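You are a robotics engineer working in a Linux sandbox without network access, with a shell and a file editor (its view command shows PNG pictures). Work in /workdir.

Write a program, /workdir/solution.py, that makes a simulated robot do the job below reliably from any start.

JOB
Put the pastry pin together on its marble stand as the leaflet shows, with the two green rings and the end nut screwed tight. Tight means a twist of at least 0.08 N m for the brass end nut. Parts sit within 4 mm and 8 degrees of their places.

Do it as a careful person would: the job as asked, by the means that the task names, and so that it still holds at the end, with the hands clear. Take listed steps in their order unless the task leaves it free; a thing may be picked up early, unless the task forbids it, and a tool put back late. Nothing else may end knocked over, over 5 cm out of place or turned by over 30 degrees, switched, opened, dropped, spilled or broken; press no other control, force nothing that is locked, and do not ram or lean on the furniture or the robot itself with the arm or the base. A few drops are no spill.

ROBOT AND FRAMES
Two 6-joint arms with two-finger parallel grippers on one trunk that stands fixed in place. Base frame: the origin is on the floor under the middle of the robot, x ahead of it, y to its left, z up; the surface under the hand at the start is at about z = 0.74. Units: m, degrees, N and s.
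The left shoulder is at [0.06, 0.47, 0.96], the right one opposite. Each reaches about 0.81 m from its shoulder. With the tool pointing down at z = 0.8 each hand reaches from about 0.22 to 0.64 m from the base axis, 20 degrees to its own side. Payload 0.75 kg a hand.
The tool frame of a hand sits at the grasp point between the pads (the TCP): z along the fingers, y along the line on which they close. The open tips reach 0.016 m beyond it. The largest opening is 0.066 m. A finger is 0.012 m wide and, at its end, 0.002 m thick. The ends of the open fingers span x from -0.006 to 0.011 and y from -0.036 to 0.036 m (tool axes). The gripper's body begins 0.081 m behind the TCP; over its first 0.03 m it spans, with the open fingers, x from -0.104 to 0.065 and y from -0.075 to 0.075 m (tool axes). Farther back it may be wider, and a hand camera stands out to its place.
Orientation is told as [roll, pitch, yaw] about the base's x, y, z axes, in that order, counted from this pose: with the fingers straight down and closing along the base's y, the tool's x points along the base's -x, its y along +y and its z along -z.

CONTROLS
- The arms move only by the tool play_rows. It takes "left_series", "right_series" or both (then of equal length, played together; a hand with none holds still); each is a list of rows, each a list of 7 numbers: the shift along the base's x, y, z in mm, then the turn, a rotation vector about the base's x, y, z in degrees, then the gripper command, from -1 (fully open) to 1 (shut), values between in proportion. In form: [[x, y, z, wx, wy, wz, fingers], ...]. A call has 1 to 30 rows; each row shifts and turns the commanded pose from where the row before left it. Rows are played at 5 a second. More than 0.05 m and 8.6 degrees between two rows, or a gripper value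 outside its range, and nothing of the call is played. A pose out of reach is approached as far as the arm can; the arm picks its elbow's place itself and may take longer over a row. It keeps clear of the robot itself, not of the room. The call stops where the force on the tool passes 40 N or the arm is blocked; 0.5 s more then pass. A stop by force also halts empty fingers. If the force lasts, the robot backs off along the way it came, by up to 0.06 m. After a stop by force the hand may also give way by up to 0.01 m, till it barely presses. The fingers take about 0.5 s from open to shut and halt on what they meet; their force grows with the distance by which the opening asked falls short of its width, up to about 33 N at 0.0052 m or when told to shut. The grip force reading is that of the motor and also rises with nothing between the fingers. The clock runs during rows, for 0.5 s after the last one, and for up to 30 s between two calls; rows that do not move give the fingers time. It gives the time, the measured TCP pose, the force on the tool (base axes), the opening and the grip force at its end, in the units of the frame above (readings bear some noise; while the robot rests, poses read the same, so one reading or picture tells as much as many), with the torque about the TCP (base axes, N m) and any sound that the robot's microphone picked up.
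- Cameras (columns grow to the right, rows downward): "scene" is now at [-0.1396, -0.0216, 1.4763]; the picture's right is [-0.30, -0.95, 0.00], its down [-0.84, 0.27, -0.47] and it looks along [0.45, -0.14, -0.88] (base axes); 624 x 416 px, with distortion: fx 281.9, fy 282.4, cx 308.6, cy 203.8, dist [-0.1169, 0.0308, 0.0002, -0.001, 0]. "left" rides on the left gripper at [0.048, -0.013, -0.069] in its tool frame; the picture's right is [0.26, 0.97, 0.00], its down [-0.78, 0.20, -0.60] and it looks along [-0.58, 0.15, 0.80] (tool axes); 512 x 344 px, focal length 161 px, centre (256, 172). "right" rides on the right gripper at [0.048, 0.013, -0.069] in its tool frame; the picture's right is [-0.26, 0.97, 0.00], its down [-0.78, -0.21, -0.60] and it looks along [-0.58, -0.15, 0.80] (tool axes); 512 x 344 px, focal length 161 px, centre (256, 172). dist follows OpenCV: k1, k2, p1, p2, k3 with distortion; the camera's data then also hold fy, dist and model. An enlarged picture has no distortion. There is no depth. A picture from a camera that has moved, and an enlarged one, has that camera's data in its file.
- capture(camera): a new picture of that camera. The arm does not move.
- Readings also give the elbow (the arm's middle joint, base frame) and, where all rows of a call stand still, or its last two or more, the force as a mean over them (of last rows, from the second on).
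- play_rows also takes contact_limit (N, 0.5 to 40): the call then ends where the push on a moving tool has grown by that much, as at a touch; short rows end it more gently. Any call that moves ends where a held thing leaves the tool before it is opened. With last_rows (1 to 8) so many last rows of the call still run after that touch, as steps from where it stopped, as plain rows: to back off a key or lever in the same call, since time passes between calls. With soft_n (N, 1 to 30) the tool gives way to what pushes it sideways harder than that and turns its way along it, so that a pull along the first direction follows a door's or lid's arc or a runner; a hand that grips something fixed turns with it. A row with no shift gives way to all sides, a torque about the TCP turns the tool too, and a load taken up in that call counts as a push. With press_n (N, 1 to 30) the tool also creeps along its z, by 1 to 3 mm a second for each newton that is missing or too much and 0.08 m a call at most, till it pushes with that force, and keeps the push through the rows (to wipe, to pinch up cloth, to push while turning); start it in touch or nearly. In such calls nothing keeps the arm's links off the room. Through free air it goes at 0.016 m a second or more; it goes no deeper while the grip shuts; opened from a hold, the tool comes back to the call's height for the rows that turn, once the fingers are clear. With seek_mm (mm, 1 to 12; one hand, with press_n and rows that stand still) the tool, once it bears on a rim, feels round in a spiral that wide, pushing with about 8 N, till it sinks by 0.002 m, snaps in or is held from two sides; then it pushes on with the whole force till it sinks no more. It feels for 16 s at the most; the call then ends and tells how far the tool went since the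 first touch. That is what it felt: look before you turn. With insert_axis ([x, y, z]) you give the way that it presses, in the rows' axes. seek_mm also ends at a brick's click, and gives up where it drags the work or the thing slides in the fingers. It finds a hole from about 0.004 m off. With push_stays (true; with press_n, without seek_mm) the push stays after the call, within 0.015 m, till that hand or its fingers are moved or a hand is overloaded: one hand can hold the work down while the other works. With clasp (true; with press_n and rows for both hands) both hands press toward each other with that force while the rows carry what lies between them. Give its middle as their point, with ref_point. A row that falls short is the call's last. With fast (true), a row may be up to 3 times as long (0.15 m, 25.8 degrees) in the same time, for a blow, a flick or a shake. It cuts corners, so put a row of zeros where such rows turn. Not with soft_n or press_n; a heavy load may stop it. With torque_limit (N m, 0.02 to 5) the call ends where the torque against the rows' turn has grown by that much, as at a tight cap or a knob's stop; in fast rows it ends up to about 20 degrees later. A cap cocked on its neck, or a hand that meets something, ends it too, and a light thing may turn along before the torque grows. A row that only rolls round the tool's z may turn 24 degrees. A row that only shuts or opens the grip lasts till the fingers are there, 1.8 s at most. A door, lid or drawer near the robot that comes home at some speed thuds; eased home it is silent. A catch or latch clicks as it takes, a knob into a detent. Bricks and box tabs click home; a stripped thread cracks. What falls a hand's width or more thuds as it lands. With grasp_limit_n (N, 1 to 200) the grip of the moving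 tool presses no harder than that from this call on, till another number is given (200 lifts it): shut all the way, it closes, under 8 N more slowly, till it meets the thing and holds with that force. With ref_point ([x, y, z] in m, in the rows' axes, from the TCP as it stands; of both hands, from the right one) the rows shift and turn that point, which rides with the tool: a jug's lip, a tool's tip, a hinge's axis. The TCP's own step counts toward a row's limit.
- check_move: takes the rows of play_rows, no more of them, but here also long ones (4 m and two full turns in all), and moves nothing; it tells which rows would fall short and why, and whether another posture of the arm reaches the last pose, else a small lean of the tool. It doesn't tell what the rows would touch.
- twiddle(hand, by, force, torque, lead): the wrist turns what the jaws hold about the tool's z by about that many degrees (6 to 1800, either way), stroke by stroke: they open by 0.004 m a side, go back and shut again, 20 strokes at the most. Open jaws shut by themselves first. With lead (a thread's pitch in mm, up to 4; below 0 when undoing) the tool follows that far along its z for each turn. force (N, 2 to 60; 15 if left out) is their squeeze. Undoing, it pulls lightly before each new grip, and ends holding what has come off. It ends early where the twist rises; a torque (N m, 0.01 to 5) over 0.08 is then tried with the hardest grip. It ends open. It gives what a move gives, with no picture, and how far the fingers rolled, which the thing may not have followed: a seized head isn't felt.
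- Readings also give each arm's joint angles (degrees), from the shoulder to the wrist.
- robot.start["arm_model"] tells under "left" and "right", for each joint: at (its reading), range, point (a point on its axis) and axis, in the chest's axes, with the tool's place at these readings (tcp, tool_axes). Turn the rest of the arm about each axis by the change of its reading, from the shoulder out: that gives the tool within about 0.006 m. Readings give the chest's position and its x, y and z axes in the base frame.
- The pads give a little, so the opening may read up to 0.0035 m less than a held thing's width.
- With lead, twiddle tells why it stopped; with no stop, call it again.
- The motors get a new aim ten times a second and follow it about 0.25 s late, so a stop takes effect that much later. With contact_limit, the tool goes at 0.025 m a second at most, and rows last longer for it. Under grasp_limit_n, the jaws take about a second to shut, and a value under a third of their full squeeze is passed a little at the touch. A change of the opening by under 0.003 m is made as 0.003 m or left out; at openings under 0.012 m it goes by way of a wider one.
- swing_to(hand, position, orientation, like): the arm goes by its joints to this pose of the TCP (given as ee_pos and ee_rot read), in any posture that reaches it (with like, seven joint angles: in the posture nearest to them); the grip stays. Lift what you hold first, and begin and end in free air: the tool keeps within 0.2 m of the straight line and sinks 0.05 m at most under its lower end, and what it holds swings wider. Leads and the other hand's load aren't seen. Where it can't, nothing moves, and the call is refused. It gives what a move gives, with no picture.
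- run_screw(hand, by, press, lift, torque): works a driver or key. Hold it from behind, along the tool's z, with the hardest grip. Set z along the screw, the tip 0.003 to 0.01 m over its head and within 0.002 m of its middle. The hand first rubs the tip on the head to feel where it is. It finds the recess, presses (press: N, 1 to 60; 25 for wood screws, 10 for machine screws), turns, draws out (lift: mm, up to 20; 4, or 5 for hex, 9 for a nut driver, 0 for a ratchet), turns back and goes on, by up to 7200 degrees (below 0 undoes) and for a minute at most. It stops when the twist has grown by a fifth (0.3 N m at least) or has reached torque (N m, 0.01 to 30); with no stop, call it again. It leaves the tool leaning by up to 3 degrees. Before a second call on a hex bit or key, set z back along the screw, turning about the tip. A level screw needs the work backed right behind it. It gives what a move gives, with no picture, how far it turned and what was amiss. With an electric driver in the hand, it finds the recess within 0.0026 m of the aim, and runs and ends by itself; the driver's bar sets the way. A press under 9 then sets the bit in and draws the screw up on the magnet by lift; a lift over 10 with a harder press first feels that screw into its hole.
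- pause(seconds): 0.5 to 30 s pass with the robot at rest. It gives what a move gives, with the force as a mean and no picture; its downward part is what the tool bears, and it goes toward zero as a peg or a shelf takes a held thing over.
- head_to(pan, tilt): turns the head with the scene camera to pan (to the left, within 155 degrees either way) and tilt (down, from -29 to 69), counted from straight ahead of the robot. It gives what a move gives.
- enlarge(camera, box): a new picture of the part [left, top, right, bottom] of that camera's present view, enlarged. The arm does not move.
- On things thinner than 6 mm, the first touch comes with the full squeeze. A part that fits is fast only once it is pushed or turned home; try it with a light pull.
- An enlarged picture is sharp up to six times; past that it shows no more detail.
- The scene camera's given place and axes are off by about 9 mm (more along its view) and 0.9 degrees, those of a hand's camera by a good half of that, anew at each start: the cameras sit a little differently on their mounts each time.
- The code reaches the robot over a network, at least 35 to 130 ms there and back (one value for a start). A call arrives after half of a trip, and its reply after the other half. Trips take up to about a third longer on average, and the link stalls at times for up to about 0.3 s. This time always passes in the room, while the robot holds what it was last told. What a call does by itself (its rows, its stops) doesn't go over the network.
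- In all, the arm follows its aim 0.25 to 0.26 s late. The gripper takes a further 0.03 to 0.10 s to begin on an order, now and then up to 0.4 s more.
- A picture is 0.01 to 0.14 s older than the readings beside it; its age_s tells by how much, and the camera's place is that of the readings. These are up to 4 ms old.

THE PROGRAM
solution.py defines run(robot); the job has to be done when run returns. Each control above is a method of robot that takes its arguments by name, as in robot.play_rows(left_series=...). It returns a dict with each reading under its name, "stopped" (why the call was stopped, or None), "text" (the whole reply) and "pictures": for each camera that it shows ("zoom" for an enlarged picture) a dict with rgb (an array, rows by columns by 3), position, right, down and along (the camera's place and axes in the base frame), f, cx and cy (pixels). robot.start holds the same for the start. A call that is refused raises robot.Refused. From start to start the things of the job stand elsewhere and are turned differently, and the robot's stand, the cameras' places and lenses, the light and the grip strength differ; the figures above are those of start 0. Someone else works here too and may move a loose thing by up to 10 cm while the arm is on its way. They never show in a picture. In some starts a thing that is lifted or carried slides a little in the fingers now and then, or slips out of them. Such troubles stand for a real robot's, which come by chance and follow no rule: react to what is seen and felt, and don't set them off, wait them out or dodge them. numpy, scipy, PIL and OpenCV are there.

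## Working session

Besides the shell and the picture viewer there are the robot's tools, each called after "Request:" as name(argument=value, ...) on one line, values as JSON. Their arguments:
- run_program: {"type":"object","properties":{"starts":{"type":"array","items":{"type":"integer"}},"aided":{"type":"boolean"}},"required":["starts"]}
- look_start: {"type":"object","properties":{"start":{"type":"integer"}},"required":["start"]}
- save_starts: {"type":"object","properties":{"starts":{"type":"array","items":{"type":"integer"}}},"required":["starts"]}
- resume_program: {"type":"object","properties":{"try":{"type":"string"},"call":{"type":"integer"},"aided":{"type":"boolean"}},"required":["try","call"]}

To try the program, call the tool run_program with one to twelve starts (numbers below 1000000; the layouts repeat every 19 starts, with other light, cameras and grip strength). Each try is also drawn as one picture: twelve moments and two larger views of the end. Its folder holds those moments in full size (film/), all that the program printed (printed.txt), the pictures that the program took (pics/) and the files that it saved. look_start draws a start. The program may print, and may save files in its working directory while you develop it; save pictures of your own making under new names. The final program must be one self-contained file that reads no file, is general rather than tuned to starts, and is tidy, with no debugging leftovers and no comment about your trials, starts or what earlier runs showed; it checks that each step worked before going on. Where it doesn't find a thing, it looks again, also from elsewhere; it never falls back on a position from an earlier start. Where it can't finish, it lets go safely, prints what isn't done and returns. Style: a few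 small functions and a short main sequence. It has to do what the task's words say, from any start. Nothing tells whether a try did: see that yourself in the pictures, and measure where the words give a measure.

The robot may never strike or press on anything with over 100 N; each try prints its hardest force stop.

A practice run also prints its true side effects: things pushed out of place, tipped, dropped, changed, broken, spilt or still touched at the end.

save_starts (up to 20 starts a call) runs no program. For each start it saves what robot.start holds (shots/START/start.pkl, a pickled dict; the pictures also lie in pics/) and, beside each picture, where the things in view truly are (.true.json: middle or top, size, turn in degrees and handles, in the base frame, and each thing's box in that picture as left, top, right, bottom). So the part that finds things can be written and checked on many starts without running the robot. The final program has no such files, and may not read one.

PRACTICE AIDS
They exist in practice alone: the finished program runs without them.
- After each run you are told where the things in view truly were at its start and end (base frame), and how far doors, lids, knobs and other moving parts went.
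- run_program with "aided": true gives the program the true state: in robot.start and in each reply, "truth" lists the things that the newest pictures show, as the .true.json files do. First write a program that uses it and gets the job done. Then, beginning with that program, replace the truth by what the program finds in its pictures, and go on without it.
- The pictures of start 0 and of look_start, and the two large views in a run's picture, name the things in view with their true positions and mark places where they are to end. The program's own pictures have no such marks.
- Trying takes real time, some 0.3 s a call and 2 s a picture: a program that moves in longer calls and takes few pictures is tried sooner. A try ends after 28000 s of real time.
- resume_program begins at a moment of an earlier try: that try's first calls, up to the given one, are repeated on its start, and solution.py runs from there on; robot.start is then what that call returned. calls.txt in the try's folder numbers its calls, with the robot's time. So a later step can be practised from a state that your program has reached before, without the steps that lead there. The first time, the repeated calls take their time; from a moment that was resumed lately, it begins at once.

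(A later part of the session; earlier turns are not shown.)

Request:
run_program(starts=[2000,2001,2002,2003,2004,2005,2006,2007,2008,2009,2010,2011])

```text
start 2000: the program ran to its end; ended at 1126 s after 540 calls; force stops 0; side effects: none; picture: runs/064_start2000/film.png
truly, at the start (base frame, m): marble pin stand middle [0.468, 0.091, 0.762], turned -95.0 degrees; pin barrel middle [0.372, 0.109, 0.781], turned -176.0 degrees; green gauge ring middle [0.485, -0.054, 0.744], turned -105.0 degrees; green gauge ring middle [0.326, -0.17, 0.744], turned 179.0 degrees; handled axle middle [0.307, 0.056, 0.766], turned 89.0 degrees; loose pin handle middle [0.312, 0.263, 0.775], turned 17.0 degrees; brass end nut middle [0.487, 0.245, 0.749], turned -21.0 degrees; orange gauge ring middle [0.475, -0.145, 0.744], turned -90.0 degrees; notched rest middle [0.345, 0.058, 0.754], turned -87.0 degrees; orange gauge ring middle [0.475, 0.315, 0.744], turned -90.0 degrees; tamarind ball middle [0.39, 0.417, 0.755], turned -97.0 degrees; pastry pin leaflet middle [0.649, 0.046, 0.873], turned -87.0 degrees; coconut tart middle [0.475, 0.417, 0.751], turned -90.0 degrees; coconut tart middle [0.39, 0.493, 0.751], turned -97.0 degrees; pink coconut square middle [0.56, 0.417, 0.754], turned -83.0 degrees; coconut drop middle [0.475, 0.493, 0.754], turned -90.0 degrees
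truly, at the end (base frame, m): marble pin stand middle [0.468, 0.092, 0.762], turned -94.0 degrees; pin barrel middle [0.468, 0.092, 0.79], turned -5.0 degrees; green gauge ring middle [0.462, 0.008, 0.789], turned 176.0 degrees; green gauge ring middle [0.474, 0.176, 0.789], turned 176.0 degrees; handled axle middle [0.468, 0.097, 0.789], turned -4.0 degrees; loose pin handle middle [0.477, 0.218, 0.788], turned -4.0 degrees; brass end nut middle [0.48, 0.262, 0.789], turned 176.0 degrees; coconut tart middle [0.39, 0.493, 0.751], turned -97.0 degrees; tamarind ball middle [0.39, 0.417, 0.755], turned -97.0 degrees; coconut drop middle [0.475, 0.493, 0.754], turned -90.0 degrees; coconut tart middle [0.475, 0.417, 0.751], turned -90.0 degrees; short divider middle [0.302, 0.675, 0.759], turned -90.0 degrees; short divider middle [0.331, 0.675, 0.759], turned -90.0 degrees; short divider middle [0.36, 0.675, 0.759], turned -90.0 degrees; long divider middle [0.389, 0.675, 0.759], turned -90.0 degrees; divider rack middle [0.36, 0.675, 0.747], turned -90.0 degrees
While trying to fit the left ring: the green ring is not where it was.
The pin is together; the nut took a twist of 0.29 N m.

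start 2001: the program ran to its end; ended at 1139 s after 574 calls; force stops 0; side effects: none; picture: runs/064_start2001/film.png
truly, at the start (base frame, m): marble pin stand middle [0.525, -0.062, 0.762], turned -88.0 degrees; pin barrel middle [0.418, -0.014, 0.781], turned -174.0 degrees; green gauge ring middle [0.531, -0.194, 0.744], turned 112.0 degrees; green gauge ring middle [0.39, -0.302, 0.744], turned 111.0 degrees; handled axle middle [0.355, -0.071, 0.766], turned 92.0 degrees; loose pin handle middle [0.529, 0.069, 0.775], turned -8.0 degrees; brass end nut middle [0.446, 0.137, 0.749], turned -76.0 degrees; notched rest middle [0.393, -0.067, 0.754], turned -84.0 degrees; orange gauge ring middle [0.525, -0.295, 0.744], turned -90.0 degrees; tamarind ball middle [0.44, 0.267, 0.755], turned -97.0 degrees; orange gauge ring middle [0.525, 0.165, 0.744], turned -90.0 degrees; coconut tart middle [0.525, 0.267, 0.751], turned -90.0 degrees; coconut tart middle [0.44, 0.343, 0.751], turned -97.0 degrees; pastry pin leaflet middle [0.71, -0.071, 0.873], turned -96.0 degrees; coconut drop middle [0.525, 0.343, 0.754], turned -90.0 degrees; pink coconut square middle [0.61, 0.267, 0.754], turned -83.0 degrees
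truly, at the end (base frame, m): marble pin stand middle [0.526, -0.063, 0.762], turned -87.0 degrees; pin barrel middle [0.526, -0.063, 0.79], turned 3.0 degrees; green gauge ring middle [0.531, -0.147, 0.789], turned 3.0 degrees; green gauge ring middle [0.522, 0.022, 0.789], turned -177.0 degrees; handled axle middle [0.526, -0.058, 0.789], turned 3.0 degrees; loose pin handle middle [0.519, 0.063, 0.788], turned 3.0 degrees; brass end nut middle [0.517, 0.107, 0.789], turned 3.0 degrees; short divider middle [0.352, 0.525, 0.759], turned -90.0 degrees; short divider middle [0.381, 0.525, 0.759], turned -90.0 degrees; short divider middle [0.41, 0.525, 0.759], turned -90.0 degrees; long divider middle [0.439, 0.525, 0.759], turned -90.0 degrees; divider rack middle [0.41, 0.525, 0.747], turned -90.0 degrees; long divider middle [0.468, 0.525, 0.759], turned -90.0 degrees; coconut tart middle [0.44, 0.343, 0.751], turned -97.0 degrees; tamarind ball middle [0.44, 0.267, 0.755], turned -97.0 degrees; coconut drop middle [0.525, 0.343, 0.754], turned -90.0 degrees
While trying to fit the loose handle: the loose handle is not where it was.
The pin is together; the nut took a twist of 0.26 N m.

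start 2002: the program ran to its end; ended at 1037 s after 492 calls; force stops 0; side effects: none; picture: runs/064_start2002/film.png
truly, at the start (base frame, m): marble pin stand middle [0.449, -0.035, 0.762], turned -90.0 degrees; pin barrel middle [0.365, 0.005, 0.781], turned 178.0 degrees; green gauge ring middle [0.427, -0.16, 0.744], turned -85.0 degrees; green gauge ring middle [0.332, -0.27, 0.744], turned 126.0 degrees; handled axle middle [0.295, -0.042, 0.766], turned 84.0 degrees; loose pin handle middle [0.482, 0.133, 0.775], turned -54.0 degrees; brass end nut middle [0.395, 0.187, 0.749], turned 94.0 degrees; notched rest middle [0.333, -0.043, 0.754], turned -92.0 degrees; orange gauge ring middle [0.475, 0.215, 0.744], turned -90.0 degrees; orange gauge ring middle [0.475, -0.245, 0.744], turned -90.0 degrees; tamarind ball middle [0.39, 0.317, 0.755], turned -97.0 degrees; coconut tart middle [0.475, 0.317, 0.751], turned -90.0 degrees; pastry pin leaflet middle [0.671, 0.026, 0.873], turned -84.0 degrees; coconut tart middle [0.39, 0.393, 0.751], turned -97.0 degrees; pink coconut square middle [0.56, 0.317, 0.754], turned -83.0 degrees; coconut drop middle [0.475, 0.393, 0.754], turned -90.0 degrees
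truly, at the end (base frame, m): marble pin stand middle [0.449, -0.035, 0.762], turned -90.0 degrees; pin barrel middle [0.449, -0.036, 0.79], turned -8.0 degrees; green gauge ring middle [0.449, -0.121, 0.789], turned 0.0 degrees; green gauge ring middle [0.448, 0.048, 0.789], turned 0.0 degrees; handled axle middle [0.449, -0.031, 0.789], turned -180.0 degrees; loose pin handle middle [0.448, 0.09, 0.788], turned 0.0 degrees; brass end nut middle [0.448, 0.134, 0.789], turned -180.0 degrees; short divider middle [0.302, 0.575, 0.759], turned -90.0 degrees; short divider middle [0.331, 0.575, 0.759], turned -90.0 degrees; short divider middle [0.36, 0.575, 0.759], turned -90.0 degrees; long divider middle [0.389, 0.575, 0.759], turned -90.0 degrees; coconut tart middle [0.39, 0.393, 0.751], turned -97.0 degrees; divider rack middle [0.36, 0.575, 0.747], turned -90.0 degrees; long divider middle [0.418, 0.575, 0.759], turned -90.0 degrees; tamarind ball middle [0.39, 0.317, 0.755], turned -97.0 degrees; coconut drop middle [0.475, 0.393, 0.754], turned -90.0 degrees
The pin is together; the nut took a twist of 0.23 N m.

start 2003: the program ran to its end; ended at 1053 s after 539 calls; force stops 0; side effects: none; picture: runs/064_start2003/film.png
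truly, at the start (base frame, m): marble pin stand middle [0.458, -0.037, 0.762], turned -75.0 degrees; pin barrel middle [0.363, 0.006, 0.781], turned 178.0 degrees; green gauge ring middle [0.448, 0.096, 0.744], turned 131.0 degrees; green gauge ring middle [0.377, -0.261, 0.744], turned -125.0 degrees; handled axle middle [0.293, -0.04, 0.766], turned 83.0 degrees; loose pin handle middle [0.369, 0.222, 0.775], turned 52.0 degrees; brass end nut middle [0.295, 0.281, 0.749], turned -131.0 degrees; orange gauge ring middle [0.475, -0.245, 0.744], turned -90.0 degrees; notched rest middle [0.331, -0.042, 0.754], turned -93.0 degrees; pastry pin leaflet middle [0.648, -0.034, 0.873], turned -83.0 degrees; tamarind ball middle [0.39, 0.317, 0.755], turned -97.0 degrees; orange gauge ring middle [0.475, 0.215, 0.744], turned -90.0 degrees; coconut tart middle [0.475, 0.317, 0.751], turned -90.0 degrees; coconut tart middle [0.39, 0.393, 0.751], turned -97.0 degrees; coconut drop middle [0.475, 0.393, 0.754], turned -90.0 degrees; pink coconut square middle [0.56, 0.317, 0.754], turned -83.0 degrees
truly, at the end (base frame, m): marble pin stand middle [0.46, -0.036, 0.762], turned -73.0 degrees; pin barrel middle [0.46, -0.037, 0.79], turned -159.0 degrees; green gauge ring middle [0.436, 0.044, 0.789], turned 17.0 degrees; green gauge ring middle [0.485, -0.118, 0.789], turned 17.0 degrees; handled axle middle [0.459, -0.033, 0.789], turned -163.0 degrees; loose pin handle middle [0.424, 0.083, 0.788], turned -163.0 degrees; brass end nut middle [0.411, 0.125, 0.789], turned -163.0 degrees; short divider middle [0.331, 0.575, 0.759], turned -90.0 degrees; short divider middle [0.302, 0.575, 0.759], turned -90.0 degrees; short divider middle [0.36, 0.575, 0.759], turned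 -90.0 degrees; coconut tart middle [0.39, 0.393, 0.751], turned -97.0 degrees; long divider middle [0.389, 0.575, 0.759], turned -90.0 degrees; divider rack middle [0.36, 0.575, 0.747], turned -90.0 degrees; long divider middle [0.418, 0.575, 0.759], turned -90.0 degrees; tamarind ball middle [0.39, 0.317, 0.755], turned -97.0 degrees; coconut drop middle [0.475, 0.393, 0.754], turned -90.0 degrees
The pin is together; the nut took a twist of 0.22 N m.

start 2004: the program ran to its end; ended at 1101 s after 552 calls; force stops 0; side effects: none; picture: runs/064_start2004/film.png
truly, at the start (base frame, m): marble pin stand middle [0.516, -0.008, 0.762], turned -85.0 degrees; pin barrel middle [0.417, 0.009, 0.781], turned -175.0 degrees; green gauge ring middle [0.499, -0.126, 0.744], turned -97.0 degrees; green gauge ring middle [0.393, -0.278, 0.744], turned 77.0 degrees; handled axle middle [0.354, -0.047, 0.766], turned 91.0 degrees; loose pin handle middle [0.364, 0.245, 0.775], turned -80.0 degrees; brass end nut middle [0.551, 0.133, 0.749], turned 3.0 degrees; notched rest middle [0.391, -0.043, 0.754], turned -85.0 degrees; orange gauge ring middle [0.525, -0.245, 0.744], turned -90.0 degrees; tamarind ball middle [0.44, 0.317, 0.755], turned -97.0 degrees; orange gauge ring middle [0.525, 0.215, 0.744], turned -90.0 degrees; coconut tart middle [0.525, 0.317, 0.751], turned -90.0 degrees; coconut tart middle [0.44, 0.393, 0.751], turned -97.0 degrees; coconut drop middle [0.525, 0.393, 0.754], turned -90.0 degrees; pink coconut square middle [0.61, 0.317, 0.754], turned -83.0 degrees; pastry pin leaflet middle [0.699, -0.006, 0.873], turned -92.0 degrees
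truly, at the end (base frame, m): marble pin stand middle [0.518, -0.008, 0.762], turned -87.0 degrees; pin barrel middle [0.518, -0.008, 0.79], turned 3.0 degrees; green gauge ring middle [0.523, -0.092, 0.789], turned -177.0 degrees; green gauge ring middle [0.513, 0.077, 0.789], turned -176.0 degrees; handled axle middle [0.517, -0.003, 0.789], turned 3.0 degrees; loose pin handle middle [0.51, 0.118, 0.788], turned -177.0 degrees; brass end nut middle [0.507, 0.162, 0.789], turned -177.0 degrees; short divider middle [0.352, 0.575, 0.759], turned -90.0 degrees; short divider middle [0.381, 0.575, 0.759], turned -90.0 degrees; short divider middle [0.41, 0.575, 0.759], turned -90.0 degrees; coconut tart middle [0.44, 0.393, 0.751], turned -97.0 degrees; long divider middle [0.439, 0.575, 0.759], turned -90.0 degrees; divider rack middle [0.41, 0.575, 0.747], turned -90.0 degrees; long divider middle [0.468, 0.575, 0.759], turned -90.0 degrees; tamarind ball middle [0.44, 0.317, 0.755], turned -97.0 degrees; coconut drop middle [0.525, 0.393, 0.754], turned -90.0 degrees
While trying to fit the left ring: the green ring is not where it was.
The pin is together; the nut took a twist of 0.15 N m.

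start 2005: the program ran to its end; ended at 1136 s after 562 calls; force stops 0; side effects: none; picture: runs/064_start2005/film.png
truly, at the start (base frame, m): marble pin stand middle [0.478, 0.08, 0.762], turned -90.0 degrees; pin barrel middle [0.379, 0.141, 0.781], turned -177.0 degrees; green gauge ring middle [0.519, -0.072, 0.744], turned 97.0 degrees; green gauge ring middle [0.36, -0.176, 0.744], turned 152.0 degrees; handled axle middle [0.314, 0.087, 0.766], turned 89.0 degrees; loose pin handle middle [0.396, 0.306, 0.775], turned -25.0 degrees; brass end nut middle [0.502, 0.253, 0.749], turned -170.0 degrees; orange gauge ring middle [0.475, -0.145, 0.744], turned -90.0 degrees; notched rest middle [0.352, 0.089, 0.754], turned -87.0 degrees; orange gauge ring middle [0.475, 0.315, 0.744], turned -90.0 degrees; tamarind ball middle [0.39, 0.417, 0.755], turned -97.0 degrees; coconut tart middle [0.475, 0.417, 0.751], turned -90.0 degrees; pastry pin leaflet middle [0.673, 0.091, 0.873], turned -88.0 degrees; pink coconut square middle [0.56, 0.417, 0.754], turned -83.0 degrees; coconut tart middle [0.39, 0.493, 0.751], turned -97.0 degrees; coconut drop middle [0.475, 0.493, 0.754], turned -90.0 degrees
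truly, at the end (base frame, m): marble pin stand middle [0.478, 0.08, 0.762], turned -90.0 degrees; pin barrel middle [0.478, 0.081, 0.79], turned 0.0 degrees; green gauge ring middle [0.478, -0.003, 0.789], turned 0.0 degrees; green gauge ring middle [0.478, 0.166, 0.789], turned 178.0 degrees; handled axle middle [0.478, 0.085, 0.789], turned -180.0 degrees; loose pin handle middle [0.478, 0.206, 0.788], turned -180.0 degrees; brass end nut middle [0.477, 0.25, 0.789], turned 0.0 degrees; coconut tart middle [0.39, 0.493, 0.751], turned -97.0 degrees; tamarind ball middle [0.39, 0.417, 0.755], turned -97.0 degrees; coconut drop middle [0.475, 0.493, 0.754], turned -90.0 degrees; coconut tart middle [0.475, 0.417, 0.751], turned -90.0 degrees; short divider middle [0.331, 0.675, 0.759], turned -90.0 degrees; short divider middle [0.302, 0.675, 0.759], turned -90.0 degrees; short divider middle [0.36, 0.675, 0.759], turned -90.0 degrees; long divider middle [0.389, 0.675, 0.759], turned -90.0 degrees; divider rack middle [0.36, 0.675, 0.747], turned -90.0 degrees
The pin is together; the nut took a twist of 0.20 N m.

start 2006: the program ran to its end; ended at 1103 s after 527 calls; force stops 0; side effects: none; picture: runs/064_start2006/film.png
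truly, at the start (base frame, m): marble pin stand middle [0.473, -0.015, 0.762], turned -91.0 degrees; pin barrel middle [0.388, 0.011, 0.781], turned 180.0 degrees; green gauge ring middle [0.492, -0.164, 0.744], turned -72.0 degrees; green gauge ring middle [0.307, -0.31, 0.744], turned -132.0 degrees; handled axle middle [0.319, -0.038, 0.766], turned 85.0 degrees; loose pin handle middle [0.4, 0.18, 0.775], turned -62.0 degrees; brass end nut middle [0.486, 0.127, 0.749], turned -176.0 degrees; orange gauge ring middle [0.475, -0.245, 0.744], turned -90.0 degrees; notched rest middle [0.357, -0.039, 0.754], turned -91.0 degrees; orange gauge ring middle [0.475, 0.215, 0.744], turned -90.0 degrees; tamarind ball middle [0.39, 0.317, 0.755], turned -97.0 degrees; coconut tart middle [0.475, 0.317, 0.751], turned -90.0 degrees; pastry pin leaflet middle [0.673, 0.009, 0.873], turned -86.0 degrees; coconut tart middle [0.39, 0.393, 0.751], turned -97.0 degrees; pink coconut square middle [0.56, 0.317, 0.754], turned -83.0 degrees; coconut drop middle [0.475, 0.393, 0.754], turned -90.0 degrees
truly, at the end (base frame, m): marble pin stand middle [0.473, -0.015, 0.762], turned -90.0 degrees; pin barrel middle [0.473, -0.015, 0.79], turned 180.0 degrees; green gauge ring middle [0.472, -0.099, 0.789], turned 180.0 degrees; green gauge ring middle [0.473, 0.07, 0.789], turned 180.0 degrees; handled axle middle [0.473, -0.01, 0.789], turned 180.0 degrees; loose pin handle middle [0.473, 0.111, 0.788], turned 180.0 degrees; brass end nut middle [0.474, 0.155, 0.789], turned -178.0 degrees; short divider middle [0.302, 0.575, 0.759], turned -90.0 degrees; short divider middle [0.331, 0.575, 0.759], turned -90.0 degrees; short divider middle [0.36, 0.575, 0.759], turned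 -90.0 degrees; coconut tart middle [0.39, 0.393, 0.751], turned -97.0 degrees; long divider middle [0.389, 0.575, 0.759], turned -90.0 degrees; divider rack middle [0.36, 0.575, 0.747], turned -90.0 degrees; long divider middle [0.418, 0.575, 0.759], turned -90.0 degrees; tamarind ball middle [0.39, 0.317, 0.755], turned -97.0 degrees; coconut drop middle [0.475, 0.393, 0.754], turned -90.0 degrees
While trying to move the loose handle aside: the loose handle is not where it was.
The pin is together; the nut took a twist of 0.14 N m.

start 2007: the program ran to its end; ended at 1092 s after 521 calls; force stops 0; side effects: none; picture: runs/064_start2007/film.png
truly, at the start (base frame, m): marble pin stand middle [0.468, -0.023, 0.762], turned -88.0 degrees; pin barrel middle [0.371, 0.082, 0.781], turned -177.0 degrees; green gauge ring middle [0.471, -0.153, 0.744], turned 129.0 degrees; green gauge ring middle [0.371, -0.23, 0.744], turned -34.0 degrees; handled axle middle [0.305, 0.028, 0.766], turned 89.0 degrees; loose pin handle middle [0.41, 0.237, 0.775], turned 77.0 degrees; brass end nut middle [0.453, 0.106, 0.749], turned -120.0 degrees; notched rest middle [0.343, 0.03, 0.754], turned -87.0 degrees; orange gauge ring middle [0.475, 0.215, 0.744], turned -90.0 degrees; tamarind ball middle [0.39, 0.317, 0.755], turned -97.0 degrees; coconut tart middle [0.475, 0.317, 0.751], turned -90.0 degrees; orange gauge ring middle [0.475, -0.245, 0.744], turned -90.0 degrees; coconut tart middle [0.39, 0.393, 0.751], turned -97.0 degrees; pink coconut square middle [0.56, 0.317, 0.754], turned -83.0 degrees; coconut drop middle [0.475, 0.393, 0.754], turned -90.0 degrees; pastry pin leaflet middle [0.67, -0.046, 0.873], turned -88.0 degrees
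truly, at the end (base frame, m): marble pin stand middle [0.467, -0.023, 0.762], turned -88.0 degrees; pin barrel middle [0.467, -0.023, 0.79], turned 2.0 degrees; green gauge ring middle [0.47, -0.108, 0.789], turned 2.0 degrees; green gauge ring middle [0.464, 0.061, 0.789], turned -178.0 degrees; handled axle middle [0.467, -0.019, 0.789], turned 2.0 degrees; loose pin handle middle [0.463, 0.102, 0.788], turned 2.0 degrees; brass end nut middle [0.462, 0.146, 0.789], turned -178.0 degrees; short divider middle [0.302, 0.575, 0.759], turned -90.0 degrees; short divider middle [0.331, 0.575, 0.759], turned -90.0 degrees; short divider middle [0.36, 0.575, 0.759], turned -90.0 degrees; long divider middle [0.389, 0.575, 0.759], turned -90.0 degrees; coconut tart middle [0.39, 0.393, 0.751], turned -97.0 degrees; divider rack middle [0.36, 0.575, 0.747], turned -90.0 degrees; long divider middle [0.418, 0.575, 0.759], turned -90.0 degrees; tamarind ball middle [0.39, 0.317, 0.755], turned -97.0 degrees; coconut drop middle [0.475, 0.393, 0.754], turned -90.0 degrees
While trying to fit the left ring: the green ring is not where it was.
The pin is together; the nut took a twist of 0.15 N m.

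start 2008: the program ran to its end; ended at 9073 s after 4084 calls; force stops 0; side effects: none; picture: runs/064_start2008/film.png
truly, at the start (base frame, m): marble pin stand middle [0.568, -0.005, 0.762], turned 99.0 degrees; pin barrel middle [0.466, 0.035, 0.781], turned -179.0 degrees; green gauge ring middle [0.542, 0.11, 0.744], turned 89.0 degrees; green gauge ring middle [0.486, -0.217, 0.744], turned -167.0 degrees; handled axle middle [0.399, -0.017, 0.766], turned 87.0 degrees; loose pin handle middle [0.452, 0.235, 0.775], turned -152.0 degrees; brass end nut middle [0.362, 0.23, 0.749], turned 49.0 degrees; notched rest middle [0.437, -0.016, 0.754], turned -89.0 degrees; orange gauge ring middle [0.575, -0.195, 0.744], turned -90.0 degrees; tamarind ball middle [0.49, 0.367, 0.755], turned -97.0 degrees; orange gauge ring middle [0.575, 0.265, 0.744], turned -90.0 degrees; pastry pin leaflet middle [0.747, -0.033, 0.873], turned -94.0 degrees
truly, at the end (base frame, m): marble pin stand middle [0.569, -0.007, 0.762], turned 100.0 degrees; pin barrel middle [0.569, -0.01, 0.79], turned -170.0 degrees; green gauge ring middle [0.555, 0.073, 0.789], turned -170.0 degrees; green gauge ring middle [0.584, -0.093, 0.789], turned 10.0 degrees; handled axle middle [0.569, -0.005, 0.789], turned -170.0 degrees; loose pin handle middle [0.548, 0.114, 0.788], turned -170.0 degrees; brass end nut middle [0.54, 0.157, 0.789], turned 10.0 degrees; short divider middle [0.402, 0.625, 0.759], turned -90.0 degrees; coconut tart middle [0.49, 0.443, 0.751], turned -97.0 degrees; short divider middle [0.431, 0.625, 0.759], turned -90.0 degrees; tamarind ball middle [0.49, 0.367, 0.755], turned -97.0 degrees; short divider middle [0.46, 0.625, 0.759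], turned -90.0 degrees; divider rack middle [0.46, 0.625, 0.747], turned -90.0 degrees; long divider middle [0.489, 0.625, 0.759], turned -90.0 degrees; long divider middle [0.518, 0.625, 0.759], turned -90.0 degrees; coconut drop middle [0.575, 0.443, 0.754], turned -90.0 degrees
While trying to fit the loose handle: the loose handle is not where it was.
While trying to screw the nut tight: the nut does not get tight.
While trying to screw the nut tight: the nut does not get tight.
While trying to screw the nut tight: the nut does not get tight.
While trying to screw the nut tight: the nut does not get tight.
While trying to screw the nut tight: the nut does not get tight.
While trying to screw the nut tight: the nut does not get tight.
While trying to screw the nut tight: the nut does not get tight.
While trying to screw the nut tight: the nut does not get tight.
While trying to screw the nut tight: the nut does not get tight.
While trying to screw the nut tight: the nut does not get tight.
While trying to screw the nut tight: the nut does not get tight.
Not done: screw the nut tight, and the steps after it.

start 2009: the program ran to its end; ended at 1134 s after 557 calls; force stops 0; side effects: none; picture: runs/064_start2009/film.png
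truly, at the start (base frame, m): marble pin stand middle [0.466, 0.027, 0.762], turned -84.0 degrees; pin barrel middle [0.362, 0.078, 0.781], turned -177.0 degrees; green gauge ring middle [0.409, -0.093, 0.744], turned -85.0 degrees; green gauge ring middle [0.35, -0.197, 0.744], turned 74.0 degrees; handled axle middle [0.296, 0.026, 0.766], turned 88.0 degrees; loose pin handle middle [0.305, 0.294, 0.775], turned -99.0 degrees; brass end nut middle [0.427, 0.156, 0.749], turned 10.0 degrees; notched rest middle [0.334, 0.027, 0.754], turned -88.0 degrees; orange gauge ring middle [0.475, -0.195, 0.744], turned -90.0 degrees; orange gauge ring middle [0.475, 0.265, 0.744], turned -90.0 degrees; tamarind ball middle [0.39, 0.367, 0.755], turned -97.0 degrees
truly, at the end (base frame, m): marble pin stand middle [0.465, 0.027, 0.762], turned -85.0 degrees; pin barrel middle [0.465, 0.026, 0.79], turned 5.0 degrees; green gauge ring middle [0.473, -0.058, 0.789], turned -175.0 degrees; green gauge ring middle [0.458, 0.111, 0.789], turned -175.0 degrees; handled axle middle [0.465, 0.031, 0.789], turned -175.0 degrees; loose pin handle middle [0.454, 0.151, 0.788], turned 5.0 degrees; brass end nut middle [0.45, 0.195, 0.789], turned 5.0 degrees; coconut tart middle [0.39, 0.443, 0.751], turned -97.0 degrees; tamarind ball middle [0.39, 0.367, 0.755], turned -97.0 degrees; short divider middle [0.331, 0.625, 0.759], turned -90.0 degrees; short divider middle [0.302, 0.625, 0.759], turned -90.0 degrees; short divider middle [0.36, 0.625, 0.759], turned -90.0 degrees; coconut drop middle [0.475, 0.443, 0.754], turned -90.0 degrees; long divider middle [0.389, 0.625, 0.759], turned -90.0 degrees; divider rack middle [0.36, 0.625, 0.747], turned -90.0 degrees; long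 divider middle [0.418, 0.625, 0.759], turned -90.0 degrees
While trying to fit the left ring: the green ring is not seen in line with its seat.
The pin is together; the nut took a twist of 0.25 N m.

start 2010: the program ran to its end; ended at 1088 s after 536 calls; force stops 0; side effects: none; picture: runs/064_start2010/film.png
truly, at the start (base frame, m): marble pin stand middle [0.511, 0.069, 0.762], turned -88.0 degrees; pin barrel middle [0.426, 0.111, 0.781], turned -179.0 degrees; green gauge ring middle [0.46, -0.101, 0.744], turned -82.0 degrees; green gauge ring middle [0.351, -0.168, 0.744], turned 116.0 degrees; handled axle middle [0.359, 0.06, 0.766], turned 87.0 degrees; loose pin handle middle [0.456, 0.267, 0.775], turned 141.0 degrees; brass end nut middle [0.37, 0.279, 0.749], turned -41.0 degrees; notched rest middle [0.397, 0.061, 0.754], turned -89.0 degrees; orange gauge ring middle [0.525, 0.265, 0.744], turned -90.0 degrees; tamarind ball middle [0.44, 0.367, 0.755], turned -97.0 degrees; orange gauge ring middle [0.525, -0.195, 0.744], turned -90.0 degrees; coconut tart middle [0.525, 0.367, 0.751], turned -90.0 degrees; coconut tart middle [0.44, 0.443, 0.751], turned -97.0 degrees
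truly, at the end (base frame, m): marble pin stand middle [0.511, 0.069, 0.762], turned -87.0 degrees; pin barrel middle [0.511, 0.069, 0.79], turned -175.0 degrees; green gauge ring middle [0.515, -0.016, 0.789], turned -177.0 degrees; green gauge ring middle [0.507, 0.153, 0.789], turned 3.0 degrees; handled axle middle [0.511, 0.074, 0.789], turned -178.0 degrees; loose pin handle middle [0.505, 0.195, 0.788], turned -177.0 degrees; brass end nut middle [0.503, 0.239, 0.789], turned -177.0 degrees; coconut tart middle [0.44, 0.443, 0.751], turned -97.0 degrees; short divider middle [0.352, 0.625, 0.759], turned -90.0 degrees; short divider middle [0.381, 0.625, 0.759], turned -90.0 degrees; tamarind ball middle [0.44, 0.367, 0.755], turned -97.0 degrees; short divider middle [0.41, 0.625, 0.759], turned -90.0 degrees; long divider middle [0.439, 0.625, 0.759], turned -90.0 degrees; divider rack middle [0.41, 0.625, 0.747], turned -90.0 degrees; long divider middle [0.468, 0.625, 0.759], turned -90.0 degrees; coconut drop middle [0.525, 0.443, 0.754], turned -90.0 degrees
The pin is together; the nut took a twist of 0.35 N m.

start 2011: the program ran to its end; ended at 1048 s after 508 calls; force stops 0; side effects: none; picture: runs/064_start2011/film.png
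truly, at the start (base frame, m): marble pin stand middle [0.51, 0.004, 0.762], turned -92.0 degrees; pin barrel middle [0.422, -0.028, 0.781], turned -179.0 degrees; green gauge ring middle [0.526, -0.207, 0.744], turned -86.0 degrees; green gauge ring middle [0.359, -0.321, 0.744], turned -109.0 degrees; handled axle middle [0.355, -0.079, 0.766], turned 87.0 degrees; loose pin handle middle [0.449, 0.202, 0.775], turned -141.0 degrees; brass end nut middle [0.389, 0.168, 0.749], turned -24.0 degrees; notched rest middle [0.393, -0.079, 0.754], turned -89.0 degrees; tamarind ball middle [0.44, 0.267, 0.755], turned -97.0 degrees; orange gauge ring middle [0.525, 0.165, 0.744], turned -90.0 degrees; coconut tart middle [0.525, 0.267, 0.751], turned -90.0 degrees; coconut tart middle [0.44, 0.343, 0.751], turned -97.0 degrees; coconut drop middle [0.525, 0.343, 0.754], turned -90.0 degrees; pink coconut square middle [0.61, 0.267, 0.754], turned -83.0 degrees; pastry pin leaflet middle [0.679, -0.075, 0.873], turned -90.0 degrees
truly, at the end (base frame, m): marble pin stand middle [0.511, 0.003, 0.762], turned -92.0 degrees; pin barrel middle [0.511, 0.003, 0.79], turned -2.0 degrees; green gauge ring middle [0.508, -0.082, 0.789], turned 178.0 degrees; green gauge ring middle [0.515, 0.087, 0.789], turned 178.0 degrees; handled axle middle [0.511, 0.007, 0.789], turned 178.0 degrees; loose pin handle middle [0.516, 0.128, 0.788], turned -2.0 degrees; brass end nut middle [0.518, 0.172, 0.789], turned -2.0 degrees; short divider middle [0.352, 0.525, 0.759], turned -90.0 degrees; short divider middle [0.381, 0.525, 0.759], turned -90.0 degrees; short divider middle [0.41, 0.525, 0.759], turned -90.0 degrees; long divider middle [0.439, 0.525, 0.759], turned -90.0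 degrees; divider rack middle [0.41, 0.525, 0.747], turned -90.0 degrees; long divider middle [0.468, 0.525, 0.759], turned -90.0 degrees; coconut tart middle [0.44, 0.343, 0.751], turned -97.0 degrees; tamarind ball middle [0.44, 0.267, 0.755], turned -97.0 degrees; coconut drop middle [0.525, 0.343, 0.754], turned -90.0 degrees
The pin is together; the nut took a twist of 0.14 N m.
```

```bash
cd /workdir; ls runs/064_start2008 | head; wc -l runs/064_start2008/calls.txt; sed -n '470,480p' runs/064_start2008/calls.txt | cut -c1-400; ls runs/064_start2008/pics | wc -l; for s in 062_start317 063_start1011 062_start1002; do grep -h 'fingers' runs/$s/log.txt | tail -2 | tr '\n' ' '; echo; done
```

```text
calls.txt
film
film.png
pics
printed.txt
solution.py
4084 runs/064_start2008/calls.txt
470 915.0 s play_rows
471 916.5 s play_rows
472 919.7 s play_rows
473 921.2 s play_rows
474 924.4 s play_rows
475 925.8 s play_rows
476 929.0 s play_rows
477 930.5 s play_rows
478 933.7 s play_rows
479 935.1 s play_rows
480 938.4 s play_rows
404
[655] fingers right 0 -> 24.0 24.3 [659] fingers right 0 -> 24.0 23.9 
[468] fingers right 0 -> 24.1 33.0 [472] fingers right 0 -> 24.1 32.7 
[528] fingers right 0 -> 24.1 21.7 [556] fingers left 0 -> 47.3 21.3 
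```

View /workdir/runs/064_start2008/film.png

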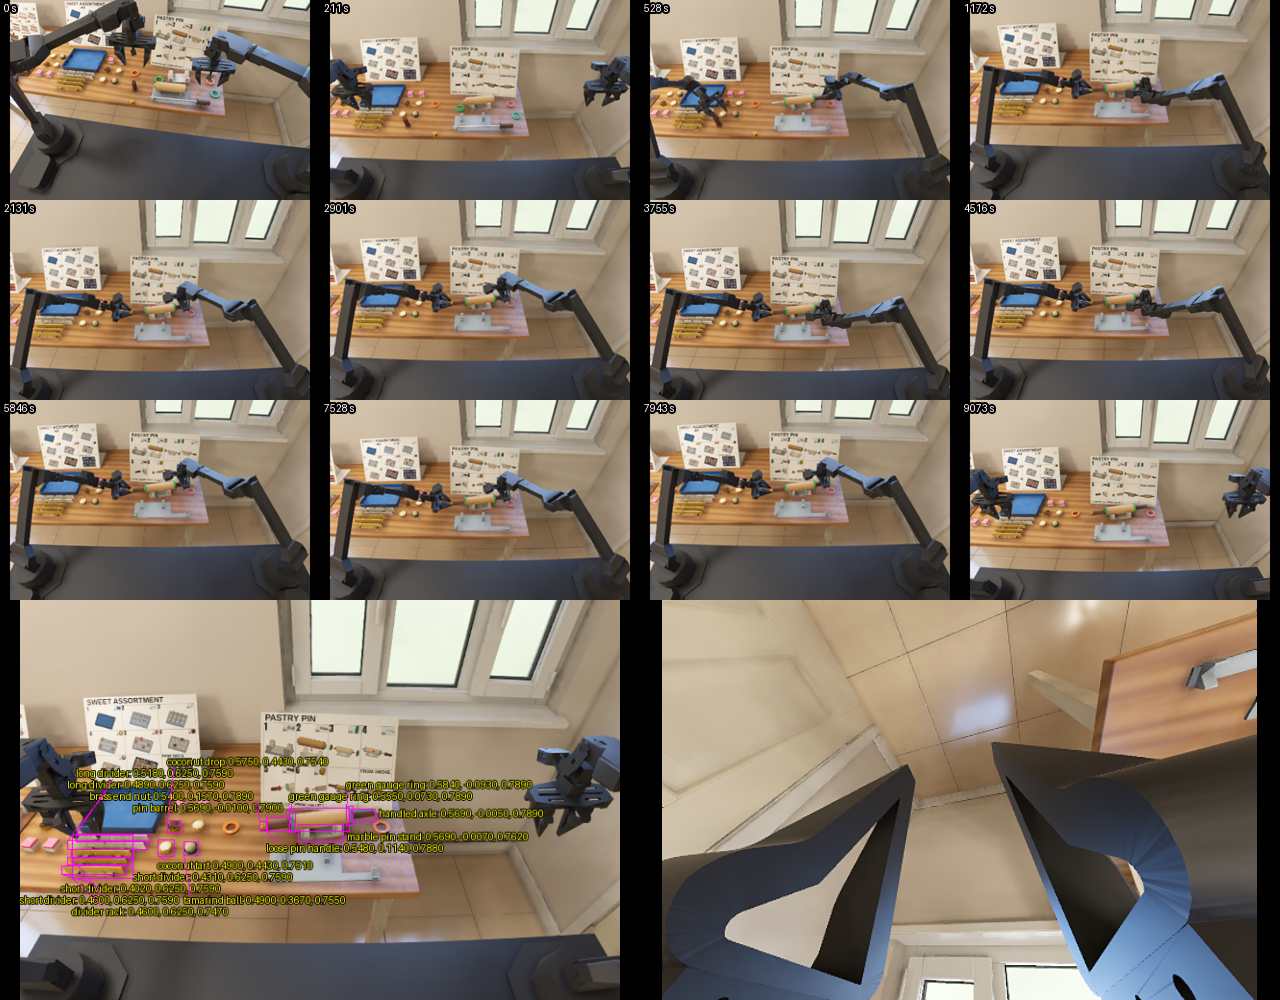

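```bash
cd /workdir && md5sum solution.py final_v2.py && wc -l solution.py && ls | head -100 && grep -n "ENOUGH_TWIST\|bench.torques\|torques" solution.py
```

```text
33ce124f8ae84dd28bca88b4f8cf6254  solution.py
33ce124f8ae84dd28bca88b4f8cf6254  final_v2.py
1569 solution.py
E.pkl
an1.py
an2.py
an3.py
an4.py
an5.py
base.py
cal.pkl
e_tmp.py
ed.py
exp.py
final_v1.py
final_v2.py
lg.sh
lib.py
m1.py
m2.py
m3.py
m4.py
m5.py
m6.py
m7.py
mk.sh
mkfinal.sh
pics
plan.py
rr.py
runs
shots
sm.sh
solution.py
src
src_v1
src_v10
src_v2
src_v3
src_v4
src_v5
src_v6
src_v7
src_v8
src_v9
start0
t1.py
t10.py
t2.py
t20.py
t21.py
t22.py
t23.py
t24.py
t25.py
t26.py
t3.py
t4.py
t5.py
t6.py
t7.py
t8.py
t9.py
tile.py
unused.py
v
vis.py
604:        self.torques, self.twist = [], 0
1235:ENOUGH_TWIST = 0.11
1438:        self.bench.torques.append(np.mean([self.felt(arm) for arm in self.bench.arms]))
1487:        twists = bench.torques[-2:] - np.median(bench.torques)
1488:        if twists.mean() > ENOUGH_TWIST:
```

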